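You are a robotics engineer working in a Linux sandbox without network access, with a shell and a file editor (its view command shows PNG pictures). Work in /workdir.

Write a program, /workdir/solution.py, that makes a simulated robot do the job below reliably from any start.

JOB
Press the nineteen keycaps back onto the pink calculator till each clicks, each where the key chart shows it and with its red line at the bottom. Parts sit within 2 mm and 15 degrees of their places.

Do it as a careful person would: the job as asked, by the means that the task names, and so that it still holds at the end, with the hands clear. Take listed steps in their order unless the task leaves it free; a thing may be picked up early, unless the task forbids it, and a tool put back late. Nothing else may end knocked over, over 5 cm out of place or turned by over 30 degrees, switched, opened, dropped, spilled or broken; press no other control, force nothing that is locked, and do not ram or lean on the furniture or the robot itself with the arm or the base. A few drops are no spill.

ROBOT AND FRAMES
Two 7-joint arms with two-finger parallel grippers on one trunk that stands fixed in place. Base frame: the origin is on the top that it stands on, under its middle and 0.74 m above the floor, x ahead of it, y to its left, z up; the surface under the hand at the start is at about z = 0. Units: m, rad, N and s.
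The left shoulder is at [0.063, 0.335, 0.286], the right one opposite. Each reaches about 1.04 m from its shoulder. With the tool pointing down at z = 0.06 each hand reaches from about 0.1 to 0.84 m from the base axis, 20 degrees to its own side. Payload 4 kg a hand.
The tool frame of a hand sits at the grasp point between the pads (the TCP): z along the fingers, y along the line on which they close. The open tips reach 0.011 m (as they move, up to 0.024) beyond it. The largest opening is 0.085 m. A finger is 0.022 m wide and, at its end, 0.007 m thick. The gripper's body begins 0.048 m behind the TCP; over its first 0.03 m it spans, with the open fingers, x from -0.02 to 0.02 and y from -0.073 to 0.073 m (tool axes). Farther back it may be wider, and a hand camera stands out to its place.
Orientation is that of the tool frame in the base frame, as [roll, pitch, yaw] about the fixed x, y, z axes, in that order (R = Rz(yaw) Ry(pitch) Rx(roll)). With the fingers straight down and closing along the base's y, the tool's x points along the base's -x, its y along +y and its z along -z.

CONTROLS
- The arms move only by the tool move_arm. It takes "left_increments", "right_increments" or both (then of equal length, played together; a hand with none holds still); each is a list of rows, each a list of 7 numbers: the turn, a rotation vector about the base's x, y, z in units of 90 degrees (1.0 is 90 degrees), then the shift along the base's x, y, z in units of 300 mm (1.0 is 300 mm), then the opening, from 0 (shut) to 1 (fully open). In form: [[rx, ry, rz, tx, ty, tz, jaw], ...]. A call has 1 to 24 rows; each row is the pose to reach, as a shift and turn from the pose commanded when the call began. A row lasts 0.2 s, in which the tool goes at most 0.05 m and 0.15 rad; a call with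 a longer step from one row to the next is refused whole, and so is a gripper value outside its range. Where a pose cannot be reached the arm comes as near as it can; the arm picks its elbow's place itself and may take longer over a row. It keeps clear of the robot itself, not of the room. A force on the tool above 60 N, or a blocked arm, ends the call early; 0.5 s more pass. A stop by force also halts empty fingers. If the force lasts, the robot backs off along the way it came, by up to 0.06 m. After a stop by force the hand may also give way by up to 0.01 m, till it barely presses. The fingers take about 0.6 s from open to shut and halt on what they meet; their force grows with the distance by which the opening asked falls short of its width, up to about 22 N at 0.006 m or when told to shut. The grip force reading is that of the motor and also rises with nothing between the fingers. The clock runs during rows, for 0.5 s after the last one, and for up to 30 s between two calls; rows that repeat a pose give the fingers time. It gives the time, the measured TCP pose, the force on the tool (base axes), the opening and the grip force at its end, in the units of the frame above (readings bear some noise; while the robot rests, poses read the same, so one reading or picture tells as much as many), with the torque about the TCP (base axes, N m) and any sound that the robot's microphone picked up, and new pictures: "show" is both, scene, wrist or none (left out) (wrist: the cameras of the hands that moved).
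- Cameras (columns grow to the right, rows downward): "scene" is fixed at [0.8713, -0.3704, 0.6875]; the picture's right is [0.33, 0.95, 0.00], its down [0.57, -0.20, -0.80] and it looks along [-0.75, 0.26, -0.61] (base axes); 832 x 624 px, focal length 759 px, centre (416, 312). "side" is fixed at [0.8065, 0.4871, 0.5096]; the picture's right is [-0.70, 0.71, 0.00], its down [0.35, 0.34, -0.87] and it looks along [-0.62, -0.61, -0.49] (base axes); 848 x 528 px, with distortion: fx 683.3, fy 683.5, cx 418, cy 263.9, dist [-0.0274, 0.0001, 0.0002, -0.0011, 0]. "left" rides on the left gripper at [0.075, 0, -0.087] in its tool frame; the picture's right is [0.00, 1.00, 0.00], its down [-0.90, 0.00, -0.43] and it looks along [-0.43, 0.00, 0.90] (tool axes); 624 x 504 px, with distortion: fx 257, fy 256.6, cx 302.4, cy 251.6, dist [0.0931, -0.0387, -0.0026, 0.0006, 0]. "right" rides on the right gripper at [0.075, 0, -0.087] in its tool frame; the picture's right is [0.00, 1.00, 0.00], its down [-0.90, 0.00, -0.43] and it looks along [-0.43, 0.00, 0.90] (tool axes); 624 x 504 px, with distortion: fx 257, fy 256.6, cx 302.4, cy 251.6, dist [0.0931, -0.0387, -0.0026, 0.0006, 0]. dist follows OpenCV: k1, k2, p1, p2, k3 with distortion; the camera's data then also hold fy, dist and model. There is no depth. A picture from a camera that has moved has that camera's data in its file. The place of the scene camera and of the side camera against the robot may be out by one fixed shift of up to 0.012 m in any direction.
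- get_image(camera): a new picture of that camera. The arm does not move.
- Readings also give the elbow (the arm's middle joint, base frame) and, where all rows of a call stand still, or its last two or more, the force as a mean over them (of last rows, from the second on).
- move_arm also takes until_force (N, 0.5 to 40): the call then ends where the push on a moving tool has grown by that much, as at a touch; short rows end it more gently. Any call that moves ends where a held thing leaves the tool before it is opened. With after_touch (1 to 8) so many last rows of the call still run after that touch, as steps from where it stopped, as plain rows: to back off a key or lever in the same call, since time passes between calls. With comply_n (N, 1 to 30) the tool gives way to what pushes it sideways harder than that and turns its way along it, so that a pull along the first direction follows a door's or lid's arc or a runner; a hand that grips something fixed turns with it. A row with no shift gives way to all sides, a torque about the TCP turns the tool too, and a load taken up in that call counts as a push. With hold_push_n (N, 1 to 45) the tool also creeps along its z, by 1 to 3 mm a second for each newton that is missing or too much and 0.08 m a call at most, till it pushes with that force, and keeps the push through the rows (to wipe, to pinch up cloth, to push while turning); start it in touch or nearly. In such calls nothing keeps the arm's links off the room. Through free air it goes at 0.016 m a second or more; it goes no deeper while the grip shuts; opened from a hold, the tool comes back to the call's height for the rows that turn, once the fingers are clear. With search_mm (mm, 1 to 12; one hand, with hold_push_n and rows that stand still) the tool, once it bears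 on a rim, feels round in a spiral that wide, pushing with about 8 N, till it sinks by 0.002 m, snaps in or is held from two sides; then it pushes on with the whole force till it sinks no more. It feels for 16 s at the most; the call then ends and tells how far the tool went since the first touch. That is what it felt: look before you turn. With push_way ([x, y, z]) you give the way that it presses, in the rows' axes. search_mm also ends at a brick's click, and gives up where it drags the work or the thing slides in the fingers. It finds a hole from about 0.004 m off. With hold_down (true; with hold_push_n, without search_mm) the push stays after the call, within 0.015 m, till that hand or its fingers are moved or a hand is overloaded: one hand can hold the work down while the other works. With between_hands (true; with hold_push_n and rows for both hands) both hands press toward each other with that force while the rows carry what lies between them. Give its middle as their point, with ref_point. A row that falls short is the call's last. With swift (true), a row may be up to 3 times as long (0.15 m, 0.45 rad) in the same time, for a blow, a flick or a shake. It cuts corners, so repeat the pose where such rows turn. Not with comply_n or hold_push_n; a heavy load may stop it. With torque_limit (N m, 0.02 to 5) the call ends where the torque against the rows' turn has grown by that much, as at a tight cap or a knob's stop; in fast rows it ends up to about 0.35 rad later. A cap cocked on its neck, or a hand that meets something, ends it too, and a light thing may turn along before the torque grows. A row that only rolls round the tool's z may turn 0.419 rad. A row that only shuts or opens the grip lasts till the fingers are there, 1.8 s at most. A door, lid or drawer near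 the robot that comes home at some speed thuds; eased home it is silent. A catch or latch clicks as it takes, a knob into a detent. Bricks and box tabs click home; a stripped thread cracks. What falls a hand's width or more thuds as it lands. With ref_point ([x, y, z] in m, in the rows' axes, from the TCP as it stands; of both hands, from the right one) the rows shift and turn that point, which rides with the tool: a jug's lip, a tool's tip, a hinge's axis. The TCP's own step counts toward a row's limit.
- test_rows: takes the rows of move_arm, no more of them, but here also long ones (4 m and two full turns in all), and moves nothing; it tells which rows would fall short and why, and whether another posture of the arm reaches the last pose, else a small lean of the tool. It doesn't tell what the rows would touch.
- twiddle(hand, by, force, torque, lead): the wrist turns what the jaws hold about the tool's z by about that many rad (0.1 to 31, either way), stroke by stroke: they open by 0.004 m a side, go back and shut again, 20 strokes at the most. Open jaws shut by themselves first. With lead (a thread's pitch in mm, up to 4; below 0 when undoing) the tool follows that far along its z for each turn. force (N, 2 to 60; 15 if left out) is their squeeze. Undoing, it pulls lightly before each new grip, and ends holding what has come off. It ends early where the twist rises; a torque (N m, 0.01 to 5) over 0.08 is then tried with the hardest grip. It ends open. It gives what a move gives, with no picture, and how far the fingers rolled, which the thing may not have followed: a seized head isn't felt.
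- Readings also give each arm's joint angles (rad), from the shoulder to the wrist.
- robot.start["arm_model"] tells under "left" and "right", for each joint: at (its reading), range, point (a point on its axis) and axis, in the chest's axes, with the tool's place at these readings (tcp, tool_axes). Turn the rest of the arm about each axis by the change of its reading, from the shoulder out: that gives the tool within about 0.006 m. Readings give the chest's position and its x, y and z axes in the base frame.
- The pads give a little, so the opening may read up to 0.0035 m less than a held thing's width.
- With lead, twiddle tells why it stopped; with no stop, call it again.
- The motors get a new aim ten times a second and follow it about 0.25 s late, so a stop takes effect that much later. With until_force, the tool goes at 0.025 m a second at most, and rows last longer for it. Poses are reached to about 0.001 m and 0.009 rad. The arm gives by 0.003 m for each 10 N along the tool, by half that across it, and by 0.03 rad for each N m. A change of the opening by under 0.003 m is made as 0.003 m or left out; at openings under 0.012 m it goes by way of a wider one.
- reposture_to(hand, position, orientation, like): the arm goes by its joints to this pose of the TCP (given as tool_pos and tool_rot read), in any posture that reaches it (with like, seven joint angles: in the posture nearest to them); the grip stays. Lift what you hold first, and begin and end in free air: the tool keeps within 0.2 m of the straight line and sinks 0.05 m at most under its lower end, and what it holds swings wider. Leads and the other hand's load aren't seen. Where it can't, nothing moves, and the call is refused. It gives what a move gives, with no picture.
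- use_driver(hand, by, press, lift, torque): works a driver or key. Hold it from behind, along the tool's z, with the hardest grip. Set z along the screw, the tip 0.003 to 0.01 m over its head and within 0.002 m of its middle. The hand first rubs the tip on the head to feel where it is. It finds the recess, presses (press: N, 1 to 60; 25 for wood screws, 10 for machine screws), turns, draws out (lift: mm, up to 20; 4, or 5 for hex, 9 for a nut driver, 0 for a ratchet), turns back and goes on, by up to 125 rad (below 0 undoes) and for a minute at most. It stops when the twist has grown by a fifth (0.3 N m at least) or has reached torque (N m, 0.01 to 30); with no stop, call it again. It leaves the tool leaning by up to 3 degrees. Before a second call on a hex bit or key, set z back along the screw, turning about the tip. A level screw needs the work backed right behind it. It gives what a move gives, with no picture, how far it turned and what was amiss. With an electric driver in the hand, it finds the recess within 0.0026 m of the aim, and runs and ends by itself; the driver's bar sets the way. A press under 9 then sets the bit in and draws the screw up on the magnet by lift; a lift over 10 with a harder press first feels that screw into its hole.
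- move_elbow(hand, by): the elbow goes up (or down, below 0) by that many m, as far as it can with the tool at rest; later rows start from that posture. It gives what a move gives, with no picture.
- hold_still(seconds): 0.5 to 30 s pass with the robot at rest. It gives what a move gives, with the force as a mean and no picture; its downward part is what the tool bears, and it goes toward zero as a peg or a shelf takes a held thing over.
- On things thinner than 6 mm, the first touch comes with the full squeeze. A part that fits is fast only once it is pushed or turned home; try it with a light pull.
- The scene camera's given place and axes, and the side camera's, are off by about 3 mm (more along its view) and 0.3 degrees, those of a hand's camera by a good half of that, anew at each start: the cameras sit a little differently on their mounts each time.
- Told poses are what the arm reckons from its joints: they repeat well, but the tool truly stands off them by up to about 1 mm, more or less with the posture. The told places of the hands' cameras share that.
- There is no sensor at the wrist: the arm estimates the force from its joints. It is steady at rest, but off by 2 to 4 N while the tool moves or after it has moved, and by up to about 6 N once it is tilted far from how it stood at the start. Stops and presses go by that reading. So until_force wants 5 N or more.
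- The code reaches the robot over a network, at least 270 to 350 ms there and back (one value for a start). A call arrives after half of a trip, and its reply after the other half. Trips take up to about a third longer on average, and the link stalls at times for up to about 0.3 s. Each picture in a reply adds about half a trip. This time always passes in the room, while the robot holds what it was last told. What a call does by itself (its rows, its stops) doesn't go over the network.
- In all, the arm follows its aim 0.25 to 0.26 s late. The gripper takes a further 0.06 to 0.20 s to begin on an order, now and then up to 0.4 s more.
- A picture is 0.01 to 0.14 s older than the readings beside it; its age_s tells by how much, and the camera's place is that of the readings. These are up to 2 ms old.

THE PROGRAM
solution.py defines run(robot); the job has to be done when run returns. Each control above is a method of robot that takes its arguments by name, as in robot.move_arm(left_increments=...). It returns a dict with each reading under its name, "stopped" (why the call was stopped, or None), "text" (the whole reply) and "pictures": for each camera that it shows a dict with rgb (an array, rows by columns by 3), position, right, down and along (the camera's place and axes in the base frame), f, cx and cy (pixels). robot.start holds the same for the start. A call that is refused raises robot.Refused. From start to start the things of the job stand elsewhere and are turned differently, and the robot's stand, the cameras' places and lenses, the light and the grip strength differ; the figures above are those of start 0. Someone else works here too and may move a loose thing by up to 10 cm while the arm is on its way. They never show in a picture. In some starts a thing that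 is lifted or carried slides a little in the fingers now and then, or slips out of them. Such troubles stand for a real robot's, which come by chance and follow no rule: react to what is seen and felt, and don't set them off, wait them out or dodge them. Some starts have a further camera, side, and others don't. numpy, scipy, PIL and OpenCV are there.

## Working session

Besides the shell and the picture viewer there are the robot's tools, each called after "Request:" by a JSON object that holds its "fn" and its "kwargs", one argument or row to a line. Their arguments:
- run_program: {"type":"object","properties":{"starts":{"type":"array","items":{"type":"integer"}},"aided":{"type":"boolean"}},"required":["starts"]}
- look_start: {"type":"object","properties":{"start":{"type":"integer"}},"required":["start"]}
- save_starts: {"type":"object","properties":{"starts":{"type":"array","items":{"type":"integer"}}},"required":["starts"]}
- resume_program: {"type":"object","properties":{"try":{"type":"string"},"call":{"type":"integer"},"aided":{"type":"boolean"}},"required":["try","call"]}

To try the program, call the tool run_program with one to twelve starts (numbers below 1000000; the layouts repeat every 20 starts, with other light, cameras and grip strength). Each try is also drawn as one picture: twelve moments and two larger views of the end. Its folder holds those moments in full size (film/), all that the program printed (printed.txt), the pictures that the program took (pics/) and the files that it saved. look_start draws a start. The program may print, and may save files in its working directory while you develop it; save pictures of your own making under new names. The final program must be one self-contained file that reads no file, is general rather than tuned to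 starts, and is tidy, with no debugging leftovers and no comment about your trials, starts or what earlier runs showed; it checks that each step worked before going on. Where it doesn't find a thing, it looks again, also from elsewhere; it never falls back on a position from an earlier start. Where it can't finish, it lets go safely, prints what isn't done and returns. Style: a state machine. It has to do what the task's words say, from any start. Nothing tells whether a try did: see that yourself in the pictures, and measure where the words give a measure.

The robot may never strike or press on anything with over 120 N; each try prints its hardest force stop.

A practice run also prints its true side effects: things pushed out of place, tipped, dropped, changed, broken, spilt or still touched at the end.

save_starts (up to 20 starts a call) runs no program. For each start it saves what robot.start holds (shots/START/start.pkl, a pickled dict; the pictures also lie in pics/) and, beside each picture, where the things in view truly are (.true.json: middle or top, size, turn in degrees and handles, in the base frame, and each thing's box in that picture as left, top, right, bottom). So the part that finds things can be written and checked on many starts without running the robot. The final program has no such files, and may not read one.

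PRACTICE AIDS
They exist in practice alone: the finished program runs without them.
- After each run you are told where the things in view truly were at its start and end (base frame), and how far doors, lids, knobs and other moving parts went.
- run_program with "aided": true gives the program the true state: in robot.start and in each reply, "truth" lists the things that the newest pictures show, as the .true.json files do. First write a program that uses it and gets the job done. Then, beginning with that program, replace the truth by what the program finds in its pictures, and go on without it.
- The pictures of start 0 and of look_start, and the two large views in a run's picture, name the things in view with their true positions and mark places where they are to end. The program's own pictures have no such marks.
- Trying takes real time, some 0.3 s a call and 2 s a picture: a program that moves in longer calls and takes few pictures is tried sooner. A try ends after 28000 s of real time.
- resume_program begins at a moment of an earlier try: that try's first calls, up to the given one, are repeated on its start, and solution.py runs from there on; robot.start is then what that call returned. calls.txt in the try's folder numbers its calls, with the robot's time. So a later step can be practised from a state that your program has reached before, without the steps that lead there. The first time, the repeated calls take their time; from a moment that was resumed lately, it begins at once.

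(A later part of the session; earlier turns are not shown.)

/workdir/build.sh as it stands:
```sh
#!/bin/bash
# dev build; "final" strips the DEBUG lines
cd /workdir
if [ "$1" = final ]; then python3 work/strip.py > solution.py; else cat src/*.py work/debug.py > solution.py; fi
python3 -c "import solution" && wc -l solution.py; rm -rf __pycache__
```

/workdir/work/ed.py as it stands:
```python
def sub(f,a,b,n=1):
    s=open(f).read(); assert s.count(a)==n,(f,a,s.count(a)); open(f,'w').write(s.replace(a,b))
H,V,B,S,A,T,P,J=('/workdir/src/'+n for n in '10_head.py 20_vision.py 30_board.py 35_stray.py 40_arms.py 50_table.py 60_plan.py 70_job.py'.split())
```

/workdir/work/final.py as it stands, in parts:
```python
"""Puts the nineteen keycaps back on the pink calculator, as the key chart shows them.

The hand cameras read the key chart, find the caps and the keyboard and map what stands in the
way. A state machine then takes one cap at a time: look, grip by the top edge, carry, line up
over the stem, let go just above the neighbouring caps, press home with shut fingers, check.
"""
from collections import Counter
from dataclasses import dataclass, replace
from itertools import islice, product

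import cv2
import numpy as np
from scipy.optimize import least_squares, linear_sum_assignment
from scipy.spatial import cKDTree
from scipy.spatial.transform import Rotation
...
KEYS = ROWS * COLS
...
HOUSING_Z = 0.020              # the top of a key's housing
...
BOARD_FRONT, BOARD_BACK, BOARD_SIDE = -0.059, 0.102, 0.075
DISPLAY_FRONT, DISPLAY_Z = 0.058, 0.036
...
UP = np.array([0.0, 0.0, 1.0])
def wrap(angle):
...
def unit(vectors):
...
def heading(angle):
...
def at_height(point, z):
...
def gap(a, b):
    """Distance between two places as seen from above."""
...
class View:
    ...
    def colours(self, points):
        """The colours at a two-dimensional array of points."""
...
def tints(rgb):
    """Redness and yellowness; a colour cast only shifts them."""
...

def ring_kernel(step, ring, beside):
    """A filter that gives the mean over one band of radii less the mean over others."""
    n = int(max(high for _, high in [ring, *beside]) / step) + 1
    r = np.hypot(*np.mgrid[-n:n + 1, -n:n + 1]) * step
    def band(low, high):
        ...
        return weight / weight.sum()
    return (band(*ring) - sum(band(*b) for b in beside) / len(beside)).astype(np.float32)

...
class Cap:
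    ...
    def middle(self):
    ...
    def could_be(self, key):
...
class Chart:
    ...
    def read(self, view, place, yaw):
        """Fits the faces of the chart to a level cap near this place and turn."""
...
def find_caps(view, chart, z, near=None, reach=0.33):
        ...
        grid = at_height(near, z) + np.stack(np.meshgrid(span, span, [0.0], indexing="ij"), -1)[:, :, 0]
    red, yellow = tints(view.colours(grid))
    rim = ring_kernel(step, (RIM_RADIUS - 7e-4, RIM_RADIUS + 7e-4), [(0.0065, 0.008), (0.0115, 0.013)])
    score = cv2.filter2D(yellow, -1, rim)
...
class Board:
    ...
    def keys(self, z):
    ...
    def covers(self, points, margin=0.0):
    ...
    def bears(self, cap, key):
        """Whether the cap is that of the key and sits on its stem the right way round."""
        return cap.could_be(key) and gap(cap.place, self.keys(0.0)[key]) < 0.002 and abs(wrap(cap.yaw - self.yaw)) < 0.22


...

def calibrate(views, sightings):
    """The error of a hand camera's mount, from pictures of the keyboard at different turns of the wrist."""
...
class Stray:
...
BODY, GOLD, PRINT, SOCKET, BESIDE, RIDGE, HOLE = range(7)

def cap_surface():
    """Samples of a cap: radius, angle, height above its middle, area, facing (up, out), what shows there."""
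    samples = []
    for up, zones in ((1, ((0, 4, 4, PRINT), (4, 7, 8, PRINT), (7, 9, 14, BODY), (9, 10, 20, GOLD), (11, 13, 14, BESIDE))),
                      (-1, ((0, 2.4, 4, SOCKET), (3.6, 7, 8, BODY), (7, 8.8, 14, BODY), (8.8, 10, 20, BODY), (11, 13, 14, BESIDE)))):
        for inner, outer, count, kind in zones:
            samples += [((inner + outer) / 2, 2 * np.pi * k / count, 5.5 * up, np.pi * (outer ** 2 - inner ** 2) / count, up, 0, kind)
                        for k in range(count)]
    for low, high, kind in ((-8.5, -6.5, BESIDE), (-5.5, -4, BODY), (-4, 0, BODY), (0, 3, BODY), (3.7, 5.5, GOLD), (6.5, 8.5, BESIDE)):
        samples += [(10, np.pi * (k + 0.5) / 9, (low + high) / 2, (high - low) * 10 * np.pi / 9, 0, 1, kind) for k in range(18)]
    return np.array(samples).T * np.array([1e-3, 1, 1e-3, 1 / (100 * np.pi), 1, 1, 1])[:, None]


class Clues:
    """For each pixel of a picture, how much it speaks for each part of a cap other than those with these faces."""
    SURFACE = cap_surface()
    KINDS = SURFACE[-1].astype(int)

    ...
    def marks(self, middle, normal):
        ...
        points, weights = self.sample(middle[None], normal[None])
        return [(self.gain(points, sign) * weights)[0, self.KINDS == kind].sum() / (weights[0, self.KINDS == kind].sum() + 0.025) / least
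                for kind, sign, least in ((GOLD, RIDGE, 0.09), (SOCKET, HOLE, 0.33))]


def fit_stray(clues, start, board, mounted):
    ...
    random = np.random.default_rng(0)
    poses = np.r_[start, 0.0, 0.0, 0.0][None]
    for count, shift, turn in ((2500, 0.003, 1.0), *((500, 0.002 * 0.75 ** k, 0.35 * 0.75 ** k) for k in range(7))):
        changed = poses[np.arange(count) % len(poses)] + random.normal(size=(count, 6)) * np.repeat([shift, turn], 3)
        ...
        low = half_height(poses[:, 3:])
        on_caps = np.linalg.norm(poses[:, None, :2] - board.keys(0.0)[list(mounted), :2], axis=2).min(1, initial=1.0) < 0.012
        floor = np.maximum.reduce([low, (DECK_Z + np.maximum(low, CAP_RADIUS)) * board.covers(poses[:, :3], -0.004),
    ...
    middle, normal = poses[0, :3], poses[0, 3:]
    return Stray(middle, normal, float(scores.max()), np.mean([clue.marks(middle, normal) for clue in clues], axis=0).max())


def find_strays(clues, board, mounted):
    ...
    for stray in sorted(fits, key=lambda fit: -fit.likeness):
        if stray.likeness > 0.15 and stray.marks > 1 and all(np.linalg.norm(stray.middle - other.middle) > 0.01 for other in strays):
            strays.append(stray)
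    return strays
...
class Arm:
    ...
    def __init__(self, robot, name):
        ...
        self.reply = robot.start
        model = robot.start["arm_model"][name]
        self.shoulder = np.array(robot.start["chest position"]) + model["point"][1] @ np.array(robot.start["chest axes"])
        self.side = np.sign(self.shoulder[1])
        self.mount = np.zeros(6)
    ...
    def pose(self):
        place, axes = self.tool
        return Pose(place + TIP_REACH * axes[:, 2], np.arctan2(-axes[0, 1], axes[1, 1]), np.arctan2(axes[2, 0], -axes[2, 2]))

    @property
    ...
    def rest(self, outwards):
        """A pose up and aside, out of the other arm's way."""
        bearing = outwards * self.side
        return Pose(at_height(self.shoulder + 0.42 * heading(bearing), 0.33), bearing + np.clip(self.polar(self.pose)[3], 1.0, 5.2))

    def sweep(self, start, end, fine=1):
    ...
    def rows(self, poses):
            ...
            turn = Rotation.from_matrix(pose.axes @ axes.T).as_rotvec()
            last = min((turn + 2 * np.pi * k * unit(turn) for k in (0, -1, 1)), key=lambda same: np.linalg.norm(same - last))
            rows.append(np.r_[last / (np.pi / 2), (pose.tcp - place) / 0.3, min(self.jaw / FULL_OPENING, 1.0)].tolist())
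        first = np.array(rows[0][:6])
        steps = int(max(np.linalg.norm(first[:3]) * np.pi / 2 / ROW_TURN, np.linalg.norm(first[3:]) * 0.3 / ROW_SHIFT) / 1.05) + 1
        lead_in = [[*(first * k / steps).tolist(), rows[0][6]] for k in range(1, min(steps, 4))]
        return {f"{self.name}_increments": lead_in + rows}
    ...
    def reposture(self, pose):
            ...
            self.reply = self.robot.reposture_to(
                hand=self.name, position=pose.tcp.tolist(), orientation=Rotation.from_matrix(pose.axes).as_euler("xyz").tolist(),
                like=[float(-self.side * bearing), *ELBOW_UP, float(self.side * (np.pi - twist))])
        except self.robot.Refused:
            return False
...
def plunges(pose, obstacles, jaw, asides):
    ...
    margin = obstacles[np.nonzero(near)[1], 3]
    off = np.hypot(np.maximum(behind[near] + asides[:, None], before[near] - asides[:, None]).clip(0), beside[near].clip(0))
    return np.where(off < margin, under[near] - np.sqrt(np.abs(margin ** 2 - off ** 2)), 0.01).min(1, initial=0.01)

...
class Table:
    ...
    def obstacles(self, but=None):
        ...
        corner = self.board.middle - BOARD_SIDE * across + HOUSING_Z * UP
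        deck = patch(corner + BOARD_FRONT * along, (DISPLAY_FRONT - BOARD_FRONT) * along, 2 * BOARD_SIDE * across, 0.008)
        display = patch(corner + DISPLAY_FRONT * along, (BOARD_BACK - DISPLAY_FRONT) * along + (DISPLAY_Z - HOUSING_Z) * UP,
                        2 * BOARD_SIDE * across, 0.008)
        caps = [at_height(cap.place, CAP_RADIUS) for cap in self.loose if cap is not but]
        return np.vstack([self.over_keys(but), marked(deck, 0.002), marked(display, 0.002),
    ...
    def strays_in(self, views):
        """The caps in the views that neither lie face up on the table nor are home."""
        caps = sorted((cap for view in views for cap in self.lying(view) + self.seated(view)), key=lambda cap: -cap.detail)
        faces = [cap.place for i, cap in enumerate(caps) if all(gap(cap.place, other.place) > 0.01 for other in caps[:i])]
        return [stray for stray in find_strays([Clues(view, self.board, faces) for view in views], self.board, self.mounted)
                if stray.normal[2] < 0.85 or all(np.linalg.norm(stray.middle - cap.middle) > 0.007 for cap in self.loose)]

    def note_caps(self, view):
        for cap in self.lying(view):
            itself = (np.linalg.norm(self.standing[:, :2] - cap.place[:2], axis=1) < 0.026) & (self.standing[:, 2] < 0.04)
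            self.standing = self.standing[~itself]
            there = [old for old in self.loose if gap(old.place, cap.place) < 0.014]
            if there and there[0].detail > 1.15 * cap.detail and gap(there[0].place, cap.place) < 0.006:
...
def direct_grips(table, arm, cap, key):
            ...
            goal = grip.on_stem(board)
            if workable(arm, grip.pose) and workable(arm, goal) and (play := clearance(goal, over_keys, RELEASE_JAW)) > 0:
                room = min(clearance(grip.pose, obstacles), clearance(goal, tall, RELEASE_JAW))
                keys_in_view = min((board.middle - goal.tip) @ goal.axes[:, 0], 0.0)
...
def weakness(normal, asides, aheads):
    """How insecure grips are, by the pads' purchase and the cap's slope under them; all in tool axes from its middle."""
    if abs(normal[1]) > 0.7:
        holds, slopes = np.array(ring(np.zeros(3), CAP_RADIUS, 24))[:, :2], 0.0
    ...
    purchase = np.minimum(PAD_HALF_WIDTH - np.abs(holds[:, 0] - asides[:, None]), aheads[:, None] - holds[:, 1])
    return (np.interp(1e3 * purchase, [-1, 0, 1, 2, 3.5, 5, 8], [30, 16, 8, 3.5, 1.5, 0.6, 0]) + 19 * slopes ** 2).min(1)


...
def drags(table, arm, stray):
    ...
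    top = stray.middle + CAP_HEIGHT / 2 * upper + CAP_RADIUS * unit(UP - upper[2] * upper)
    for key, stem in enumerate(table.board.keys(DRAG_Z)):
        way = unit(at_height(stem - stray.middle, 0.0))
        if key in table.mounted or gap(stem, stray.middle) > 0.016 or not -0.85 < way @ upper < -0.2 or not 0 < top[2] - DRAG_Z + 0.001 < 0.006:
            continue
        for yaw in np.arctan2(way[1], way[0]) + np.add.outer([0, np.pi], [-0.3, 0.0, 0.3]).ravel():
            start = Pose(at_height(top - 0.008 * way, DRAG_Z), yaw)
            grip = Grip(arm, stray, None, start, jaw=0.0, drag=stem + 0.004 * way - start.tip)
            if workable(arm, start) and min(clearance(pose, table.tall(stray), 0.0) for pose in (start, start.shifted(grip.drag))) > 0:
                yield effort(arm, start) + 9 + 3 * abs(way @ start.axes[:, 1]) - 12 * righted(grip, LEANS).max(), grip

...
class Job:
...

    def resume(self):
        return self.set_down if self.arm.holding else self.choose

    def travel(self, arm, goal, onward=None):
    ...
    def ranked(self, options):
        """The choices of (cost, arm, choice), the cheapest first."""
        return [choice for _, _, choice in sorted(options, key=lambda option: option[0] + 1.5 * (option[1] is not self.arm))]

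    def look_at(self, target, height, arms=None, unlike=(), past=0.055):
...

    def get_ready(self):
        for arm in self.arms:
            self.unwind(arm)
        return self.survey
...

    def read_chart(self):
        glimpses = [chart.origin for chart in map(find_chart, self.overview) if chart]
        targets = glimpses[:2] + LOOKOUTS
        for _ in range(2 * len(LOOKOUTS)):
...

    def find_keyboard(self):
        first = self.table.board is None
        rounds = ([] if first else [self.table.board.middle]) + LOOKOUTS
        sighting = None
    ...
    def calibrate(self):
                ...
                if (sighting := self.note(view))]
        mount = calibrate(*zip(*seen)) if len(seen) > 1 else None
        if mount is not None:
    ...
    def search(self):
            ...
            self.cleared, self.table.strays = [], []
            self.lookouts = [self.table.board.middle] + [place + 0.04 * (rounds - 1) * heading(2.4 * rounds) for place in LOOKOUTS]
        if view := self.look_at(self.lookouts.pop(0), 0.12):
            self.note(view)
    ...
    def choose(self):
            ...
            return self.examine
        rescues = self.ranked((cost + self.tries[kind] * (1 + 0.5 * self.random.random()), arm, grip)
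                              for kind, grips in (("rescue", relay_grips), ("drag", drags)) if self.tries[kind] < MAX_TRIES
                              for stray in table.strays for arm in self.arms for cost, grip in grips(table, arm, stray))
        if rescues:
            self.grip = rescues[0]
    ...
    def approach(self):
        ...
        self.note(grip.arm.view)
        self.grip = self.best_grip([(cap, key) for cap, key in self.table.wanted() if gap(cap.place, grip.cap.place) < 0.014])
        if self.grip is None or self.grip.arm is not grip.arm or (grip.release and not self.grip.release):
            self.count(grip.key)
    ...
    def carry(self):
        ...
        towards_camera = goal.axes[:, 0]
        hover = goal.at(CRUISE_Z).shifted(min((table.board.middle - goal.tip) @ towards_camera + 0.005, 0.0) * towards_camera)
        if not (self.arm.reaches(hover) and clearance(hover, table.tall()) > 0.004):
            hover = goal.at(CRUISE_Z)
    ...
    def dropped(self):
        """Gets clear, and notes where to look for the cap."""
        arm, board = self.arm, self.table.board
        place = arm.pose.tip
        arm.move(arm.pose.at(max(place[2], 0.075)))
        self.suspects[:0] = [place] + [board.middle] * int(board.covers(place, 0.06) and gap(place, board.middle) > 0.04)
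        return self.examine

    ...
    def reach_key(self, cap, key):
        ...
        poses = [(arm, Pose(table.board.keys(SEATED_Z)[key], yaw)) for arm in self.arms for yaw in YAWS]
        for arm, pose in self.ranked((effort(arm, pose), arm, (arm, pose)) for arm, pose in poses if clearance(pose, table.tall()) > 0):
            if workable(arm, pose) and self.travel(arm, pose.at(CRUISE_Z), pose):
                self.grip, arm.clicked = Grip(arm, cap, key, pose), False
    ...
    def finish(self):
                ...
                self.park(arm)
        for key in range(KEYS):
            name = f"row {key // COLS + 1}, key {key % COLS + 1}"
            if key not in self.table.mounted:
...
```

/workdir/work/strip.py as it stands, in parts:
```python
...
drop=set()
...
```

```bash
cd /workdir/work; cat > tidy1.py <<'EOF'
from ed import *
sub(H, '''"""Puts the nineteen keycaps back on the pink calculator, as the key chart shows them.

The hand cameras read the key chart, find the caps and the keyboard and map what stands in the
way. A state machine then takes one cap at a time: look, grip by the top edge, carry, line up
over the stem, let go just above the neighbouring caps, press home with shut fingers, check.
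"""''', '''"""Puts the nineteen keycaps back on the pink calculator, as the key chart shows them.

The hand cameras read the key chart, find the caps and the keyboard and map what stands in the
way. A state machine (Job) then takes one cap at a time, and checks each step before the next:

    get_ready > survey > read_chart > find_keyboard > choose
    choose > approach > pick > carry > line_up > lower > check_seat > press > choose
    choose > calibrate > choose                 before a hand takes its first cap
    pick, carry, line_up > set_down > choose    where a cap needs another grip or the other hand
    dropped > examine > choose                  where a cap has slipped or is not where expected
    choose > rescue or drag                     for a cap that does not lie face up on the table
    choose > search > choose                    where caps are missing
    choose > inspect > finish                   once all caps have clicked
"""''')
sub(V, '''def ring_kernel(step, ring, beside):''', '''def ring_kernel(step, within, beside):''')
sub(V, '''for _, high in [ring, *beside])''', '''for _, high in [within, *beside])''')
sub(V, '''(band(*ring) - sum''', '''(band(*within) - sum''')
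sub(V, '''    red, yellow = tints(view.colours(grid))
    rim = ''', '''    _, yellow = tints(view.colours(grid))
    rim = ''')
sub(B, '''        return cap.could_be(key) and gap(cap.place, self.keys(0.0)[key]) < 0.002 and abs(wrap(cap.yaw - self.yaw)) < 0.22
''', '''        return (cap.could_be(key) and gap(cap.place, self.keys(0.0)[key]) < 0.002
                and abs(wrap(cap.yaw - self.yaw)) < 0.22)
''')
sub(B, 'def calibrate(views, sightings):', 'def mount_error(views, sightings):')
sub(J, 'mount = calibrate(*zip(*seen))', 'mount = mount_error(*zip(*seen))')
s = open(S).read()
a, b = s.index('def cap_surface():'), s.index('class Clues:')
s = s[:a] + '''def cap_surface():
    """Samples of a cap: radius, angle, height above its middle, area, facing (up, out), what shows there."""
    face = ((0, 4, 4, PRINT), (4, 7, 8, PRINT), (7, 9, 14, BODY), (9, 10, 20, GOLD), (11, 13, 14, BESIDE))
    underside = ((0, 2.4, 4, SOCKET), (3.6, 7, 8, BODY), (7, 8.8, 14, BODY), (8.8, 10, 20, BODY), (11, 13, 14, BESIDE))
    wall = ((-8.5, -6.5, BESIDE), (-5.5, -4, BODY), (-4, 0, BODY), (0, 3, BODY), (3.7, 5.5, GOLD), (6.5, 8.5, BESIDE))
    samples = []                # like the zones above, in mm
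    for up, zones in ((1, face), (-1, underside)):
        for inner, outer, count, kind in zones:
            area = np.pi * (outer ** 2 - inner ** 2) / count
            samples += [((inner + outer) / 2, 2 * np.pi * k / count, 5.5 * up, area, up, 0, kind) for k in range(count)]
    for low, high, kind in wall:
        area = (high - low) * 10 * np.pi / 9
        samples += [(10, np.pi * (k + 0.5) / 9, (low + high) / 2, area, 0, 1, kind) for k in range(18)]
    return np.array(samples).T * np.array([1e-3, 1, 1e-3, 1 / (100 * np.pi), 1, 1, 1])[:, None]


''' + s[b:]
open(S, 'w').write(s)
sub(S, '''        return [(self.gain(points, sign) * weights)[0, self.KINDS == kind].sum() / (weights[0, self.KINDS == kind].sum() + 0.025) / least
''', '''        return [(self.gain(points, sign) * weights)[0, self.KINDS == kind].sum()
                / (weights[0, self.KINDS == kind].sum() + 0.025) / least
''')
sub(S, '''    poses = np.r_[start, 0.0, 0.0, 0.0][None]
''', '''    poses, taken = np.r_[start, 0.0, 0.0, 0.0][None], board.keys(0.0)[list(mounted), :2]
''')
sub(S, '''poses[:, None, :2] - board.keys(0.0)[list(mounted), :2], axis=2)''', '''poses[:, None, :2] - taken, axis=2)''')
sub(S, '''    return Stray(middle, normal, float(scores.max()), np.mean([clue.marks(middle, normal) for clue in clues], axis=0).max())
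''', '''    marks = np.mean([clue.marks(middle, normal) for clue in clues], axis=0)
    return Stray(middle, normal, float(scores.max()), marks.max())
''')
sub(S, '''        if stray.likeness > 0.15 and stray.marks > 1 and all(np.linalg.norm(stray.middle - other.middle) > 0.01 for other in strays):
''', '''        apart = all(np.linalg.norm(stray.middle - other.middle) > 0.01 for other in strays)
        if stray.likeness > 0.15 and stray.marks > 1 and apart:
''')
sub(A, '''        model = robot.start["arm_model"][name]
        self.shoulder = np.array(robot.start["chest position"]) + model["point"][1] @ np.array(robot.start["chest axes"])
''', '''        chest, chest_axes = np.array(robot.start["chest position"]), np.array(robot.start["chest axes"])
        self.shoulder = chest + robot.start["arm_model"][name]["point"][1] @ chest_axes
''')
sub(A, '''        return Pose(place + TIP_REACH * axes[:, 2], np.arctan2(-axes[0, 1], axes[1, 1]), np.arctan2(axes[2, 0], -axes[2, 2]))
''', '''        yaw, lean = np.arctan2(-axes[0, 1], axes[1, 1]), np.arctan2(axes[2, 0], -axes[2, 2])
        return Pose(place + TIP_REACH * axes[:, 2], yaw, lean)
''')
sub(A, '''        bearing = outwards * self.side
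        return Pose(at_height(self.shoulder + 0.42 * heading(bearing), 0.33), bearing + np.clip(self.polar(self.pose)[3], 1.0, 5.2))
''', '''        bearing, twist = outwards * self.side, np.clip(self.polar(self.pose)[3], 1.0, 5.2)
        return Pose(at_height(self.shoulder + 0.42 * heading(bearing), 0.33), bearing + twist)
''')
sub(A, '''            last = min((turn + 2 * np.pi * k * unit(turn) for k in (0, -1, 1)), key=lambda same: np.linalg.norm(same - last))
''', '''            same = np.array([turn + 2 * np.pi * k * unit(turn) for k in (0, -1, 1)])
            last = same[np.linalg.norm(same - last, axis=1).argmin()]
''')
sub(A, '''        steps = int(max(np.linalg.norm(first[:3]) * np.pi / 2 / ROW_TURN, np.linalg.norm(first[3:]) * 0.3 / ROW_SHIFT) / 1.05) + 1
''', '''        length = max(np.linalg.norm(first[:3]) * np.pi / 2 / ROW_TURN, np.linalg.norm(first[3:]) * 0.3 / ROW_SHIFT)
        steps = int(length / 1.05) + 1
''')
sub(A, '''                hand=self.name, position=pose.tcp.tolist(), orientation=Rotation.from_matrix(pose.axes).as_euler("xyz").tolist(),
''', '''                hand=self.name, position=pose.tcp.tolist(),
                orientation=Rotation.from_matrix(pose.axes).as_euler("xyz").tolist(),
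''')
sub(T, '''    off = np.hypot(np.maximum(behind[near] + asides[:, None], before[near] - asides[:, None]).clip(0), beside[near].clip(0))
''', '''    along = np.maximum(behind[near] + asides[:, None], before[near] - asides[:, None])
    off = np.hypot(along.clip(0), beside[near].clip(0))
''')
sub(T, '''        deck = patch(corner + BOARD_FRONT * along, (DISPLAY_FRONT - BOARD_FRONT) * along, 2 * BOARD_SIDE * across, 0.008)
        display = patch(corner + DISPLAY_FRONT * along, (BOARD_BACK - DISPLAY_FRONT) * along + (DISPLAY_Z - HOUSING_Z) * UP,
                        2 * BOARD_SIDE * across, 0.008)
''', '''        width, slope = 2 * BOARD_SIDE * across, (BOARD_BACK - DISPLAY_FRONT) * along + (DISPLAY_Z - HOUSING_Z) * UP
        deck = patch(corner + BOARD_FRONT * along, (DISPLAY_FRONT - BOARD_FRONT) * along, width, 0.008)
        display = patch(corner + DISPLAY_FRONT * along, slope, width, 0.008)
''')
sub(T, '''        caps = sorted((cap for view in views for cap in self.lying(view) + self.seated(view)), key=lambda cap: -cap.detail)
        faces = [cap.place for i, cap in enumerate(caps) if all(gap(cap.place, other.place) > 0.01 for other in caps[:i])]
        return [stray for stray in find_strays([Clues(view, self.board, faces) for view in views], self.board, self.mounted)
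                if stray.normal[2] < 0.85 or all(np.linalg.norm(stray.middle - cap.middle) > 0.007 for cap in self.loose)]
''', '''        caps = [cap for view in views for cap in self.lying(view) + self.seated(view)]
        places = [cap.place for cap in sorted(caps, key=lambda cap: -cap.detail)]
        faces = [place for i, place in enumerate(places) if all(gap(place, other) > 0.01 for other in places[:i])]
        strays = find_strays([Clues(view, self.board, faces) for view in views], self.board, self.mounted)
        return [stray for stray in strays if stray.normal[2] < 0.85
                or all(np.linalg.norm(stray.middle - cap.middle) > 0.007 for cap in self.loose)]
''')
sub(T, '''            itself = (np.linalg.norm(self.standing[:, :2] - cap.place[:2], axis=1) < 0.026) & (self.standing[:, 2] < 0.04)
            self.standing = self.standing[~itself]
''', '''            apart = np.linalg.norm(self.standing[:, :2] - cap.place[:2], axis=1) >= 0.026
            self.standing = self.standing[apart | (self.standing[:, 2] >= 0.04)]
''')
sub(P, '''            if workable(arm, grip.pose) and workable(arm, goal) and (play := clearance(goal, over_keys, RELEASE_JAW)) > 0:
''', '''            in_reach = workable(arm, grip.pose) and workable(arm, goal)
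            if in_reach and (play := clearance(goal, over_keys, RELEASE_JAW)) > 0:
''')
sub(P, '''    """How insecure grips are, by the pads' purchase and the cap's slope under them; all in tool axes from its middle."""
''', '''    """How insecure grips are, by the pads' purchase and the cap's slope under them; in tool axes from its middle."""
''')
sub(P, '''    return (np.interp(1e3 * purchase, [-1, 0, 1, 2, 3.5, 5, 8], [30, 16, 8, 3.5, 1.5, 0.6, 0]) + 19 * slopes ** 2).min(1)
''', '''    slight = np.interp(1e3 * purchase, [-1, 0, 1, 2, 3.5, 5, 8], [30, 16, 8, 3.5, 1.5, 0.6, 0])
    return (slight + 19 * slopes ** 2).min(1)
''')
sub(P, '''    for key, stem in enumerate(table.board.keys(DRAG_Z)):
        way = unit(at_height(stem - stray.middle, 0.0))
        if key in table.mounted or gap(stem, stray.middle) > 0.016 or not -0.85 < way @ upper < -0.2 or not 0 < top[2] - DRAG_Z + 0.001 < 0.006:
            continue
''', '''    if not -0.001 < top[2] - DRAG_Z < 0.005:
        return
    tall = table.tall(but=stray)
    for key, stem in enumerate(table.board.keys(DRAG_Z)):
        way = unit(at_height(stem - stray.middle, 0.0))
        if key in table.mounted or gap(stem, stray.middle) > 0.016 or not -0.85 < way @ upper < -0.2:
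            continue
''')
sub(P, '''            if workable(arm, start) and min(clearance(pose, table.tall(stray), 0.0) for pose in (start, start.shifted(grip.drag))) > 0:
''', '''            room = min(clearance(pose, tall, 0.0) for pose in (start, start.shifted(grip.drag)))
            if workable(arm, start) and room > 0:
''')
sub(J, '''        """The choices of (cost, arm, choice), the cheapest first."""
        return [choice for _, _, choice in sorted(options, key=lambda option: option[0] + 1.5 * (option[1] is not self.arm))]
''', '''        """The choices of (cost, arm, choice), the cheapest first; a change of arms costs more."""
        options = sorted(options, key=lambda option: option[0] + 1.5 * (option[1] is not self.arm))
        return [choice for _, _, choice in options]
''')
sub(J, '''            self.lookouts = [self.table.board.middle] + [place + 0.04 * (rounds - 1) * heading(2.4 * rounds) for place in LOOKOUTS]
''', '''            shift = 0.04 * (rounds - 1) * heading(2.4 * rounds)
            self.lookouts = [self.table.board.middle] + [place + shift for place in LOOKOUTS]
''')
sub(J, '''        rescues = self.ranked((cost + self.tries[kind] * (1 + 0.5 * self.random.random()), arm, grip)
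                              for kind, grips in (("rescue", relay_grips), ("drag", drags)) if self.tries[kind] < MAX_TRIES
                              for stray in table.strays for arm in self.arms for cost, grip in grips(table, arm, stray))
''', '''        means = {"rescue": relay_grips, "drag": drags}
        rescues = self.ranked((cost + self.tries[kind] * (1 + 0.5 * self.random.random()), arm, grip)
                              for kind, grips in means.items() if self.tries[kind] < MAX_TRIES
                              for stray in table.strays for arm in self.arms for cost, grip in grips(table, arm, stray))
''')
sub(J, '''        self.grip = self.best_grip([(cap, key) for cap, key in self.table.wanted() if gap(cap.place, grip.cap.place) < 0.014])
''', '''        there = [(cap, key) for cap, key in self.table.wanted() if gap(cap.place, grip.cap.place) < 0.014]
        self.grip = self.best_grip(there)
''')
sub(J, '''        hover = goal.at(CRUISE_Z).shifted(min((table.board.middle - goal.tip) @ towards_camera + 0.005, 0.0) * towards_camera)
''', '''        back = min((table.board.middle - goal.tip) @ towards_camera + 0.005, 0.0)
        hover = goal.at(CRUISE_Z).shifted(back * towards_camera)
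''')
sub(J, '''        self.suspects[:0] = [place] + [board.middle] * int(board.covers(place, 0.06) and gap(place, board.middle) > 0.04)
''', '''        if board.covers(place, 0.06) and gap(place, board.middle) > 0.04:
            self.suspects.insert(0, board.middle)
        self.suspects.insert(0, place)
''')
sub(J, '''        """Gets clear, and notes where to look for the cap."""
''', '''        """Gets clear, and notes where to look for the cap."""
        print("A cap has slipped out of the fingers and is looked for.")
''')
sub(J, '''        for arm, pose in self.ranked((effort(arm, pose), arm, (arm, pose)) for arm, pose in poses if clearance(pose, table.tall()) > 0):
''', '''        poses = [(arm, pose) for arm, pose in poses if clearance(pose, table.tall()) > 0]
        for arm, pose in self.ranked((effort(arm, pose), arm, (arm, pose)) for arm, pose in poses):
''')
sub(J, '''        for key in range(KEYS):
            name = ''', '''        if self.table.board is None:
            print("Not done: no cap was put on.")
            return
        for key in range(KEYS):
            name = ''')
sub(J, '''    def resume(self):
        return''', '''    def resume(self):
        """Goes on after a move was refused."""
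        return''')
sub(J, '''    def read_chart(self):
''', '''    def read_chart(self):
        """Looks for the key chart till one picture shows all of it sharply."""
''')
sub(J, '''    def find_keyboard(self):
''', '''    def find_keyboard(self):
        """Looks for the calculator's keys, at first or after it was moved."""
''')
sub(J, '''    def get_ready(self):
''', '''    def get_ready(self):
        """Brings both arms aside and into the posture that the plans assume."""
''')
EOF
PYTHONPATH=. python3 tidy1.py; cd ..; python3 work/strip.py > work/final.py; awk 'length>120{print FNR": "$0}' work/final.py; grep -rn "calibrate(" work/*.py | grep -v solution_ | grep -v final | head -3
cat > work/lint.py <<'EOF'
import ast,sys,collections,re
src=open('/workdir/work/final.py').read(); t=ast.parse(src)
loads=collections.Counter(n.id for n in ast.walk(t) if isinstance(n,ast.Name) and isinstance(n.ctx,ast.Load))
attrs=collections.Counter(n.attr for n in ast.walk(t) if isinstance(n,ast.Attribute) and isinstance(n.ctx,ast.Load))
for n in t.body:
    names=[]
    if isinstance(n,(ast.FunctionDef,ast.ClassDef)): names=[n.name]
    elif isinstance(n,ast.Assign): names=[x.id for tg in n.targets for x in ast.walk(tg) if isinstance(x,ast.Name)]
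    elif isinstance(n,(ast.Import,ast.ImportFrom)): names=[a.asname or a.name for a in n.names]
    for k in names:
        if not loads[k]: print('unused top',k)
    if isinstance(n,ast.ClassDef):
        for m in n.body:
            if isinstance(m,ast.FunctionDef) and not attrs[m.name] and not m.name.startswith('__'): print('unused method',n.name,m.name)
for n in ast.walk(t):
    if isinstance(n,ast.Attribute) and isinstance(n.ctx,ast.Store) and not attrs[n.attr]: print('unused attr',n.attr)
    if isinstance(n,ast.FunctionDef):
        st={x.id for x in ast.walk(n) if isinstance(x,ast.Name) and isinstance(x.ctx,ast.Store)}|{a.arg for a in n.args.args}
        ld={x.id for x in ast.walk(n) if isinstance(x,ast.Name) and isinstance(x.ctx,ast.Load)}
        for k in st-ld-{'_','self'}: print('unused local',n.name,k)
import builtins
defined={x.id for x in ast.walk(t) if isinstance(x,ast.Name) and isinstance(x.ctx,ast.Store)}|{a.arg for n in ast.walk(t) if isinstance(n,ast.arguments) for a in n.args+n.kwonlyargs+[v for v in (n.vararg,n.kwarg) if v]}|{n.name for n in ast.walk(t) if isinstance(n,(ast.FunctionDef,ast.ClassDef,ast.ExceptHandler))}|{a.asname or a.name for n in ast.walk(t) if isinstance(n,(ast.Import,ast.ImportFrom)) for a in n.names}|set(dir(builtins))
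print('undefined',set(loads)-defined)
EOF
python3 work/lint.py
```

```text
work/exp1.py:15:    L.mount=calibrate(V,S);print(len(V),L.mount)
work/exp2.py:6:        self.L=self.arms[1]; self.grip=Grip(self.L,None,0,None,True); self.calibrate()
work/sol.py:517:def calibrate(views, sightings):
unused top run
unused local find_standing cost
undefined set()
```

```bash
cd /workdir; ./build.sh final; grep -c DEBUG solution.py; grep -n "open(" solution.py
```

```text
1846 solution.py
0
```

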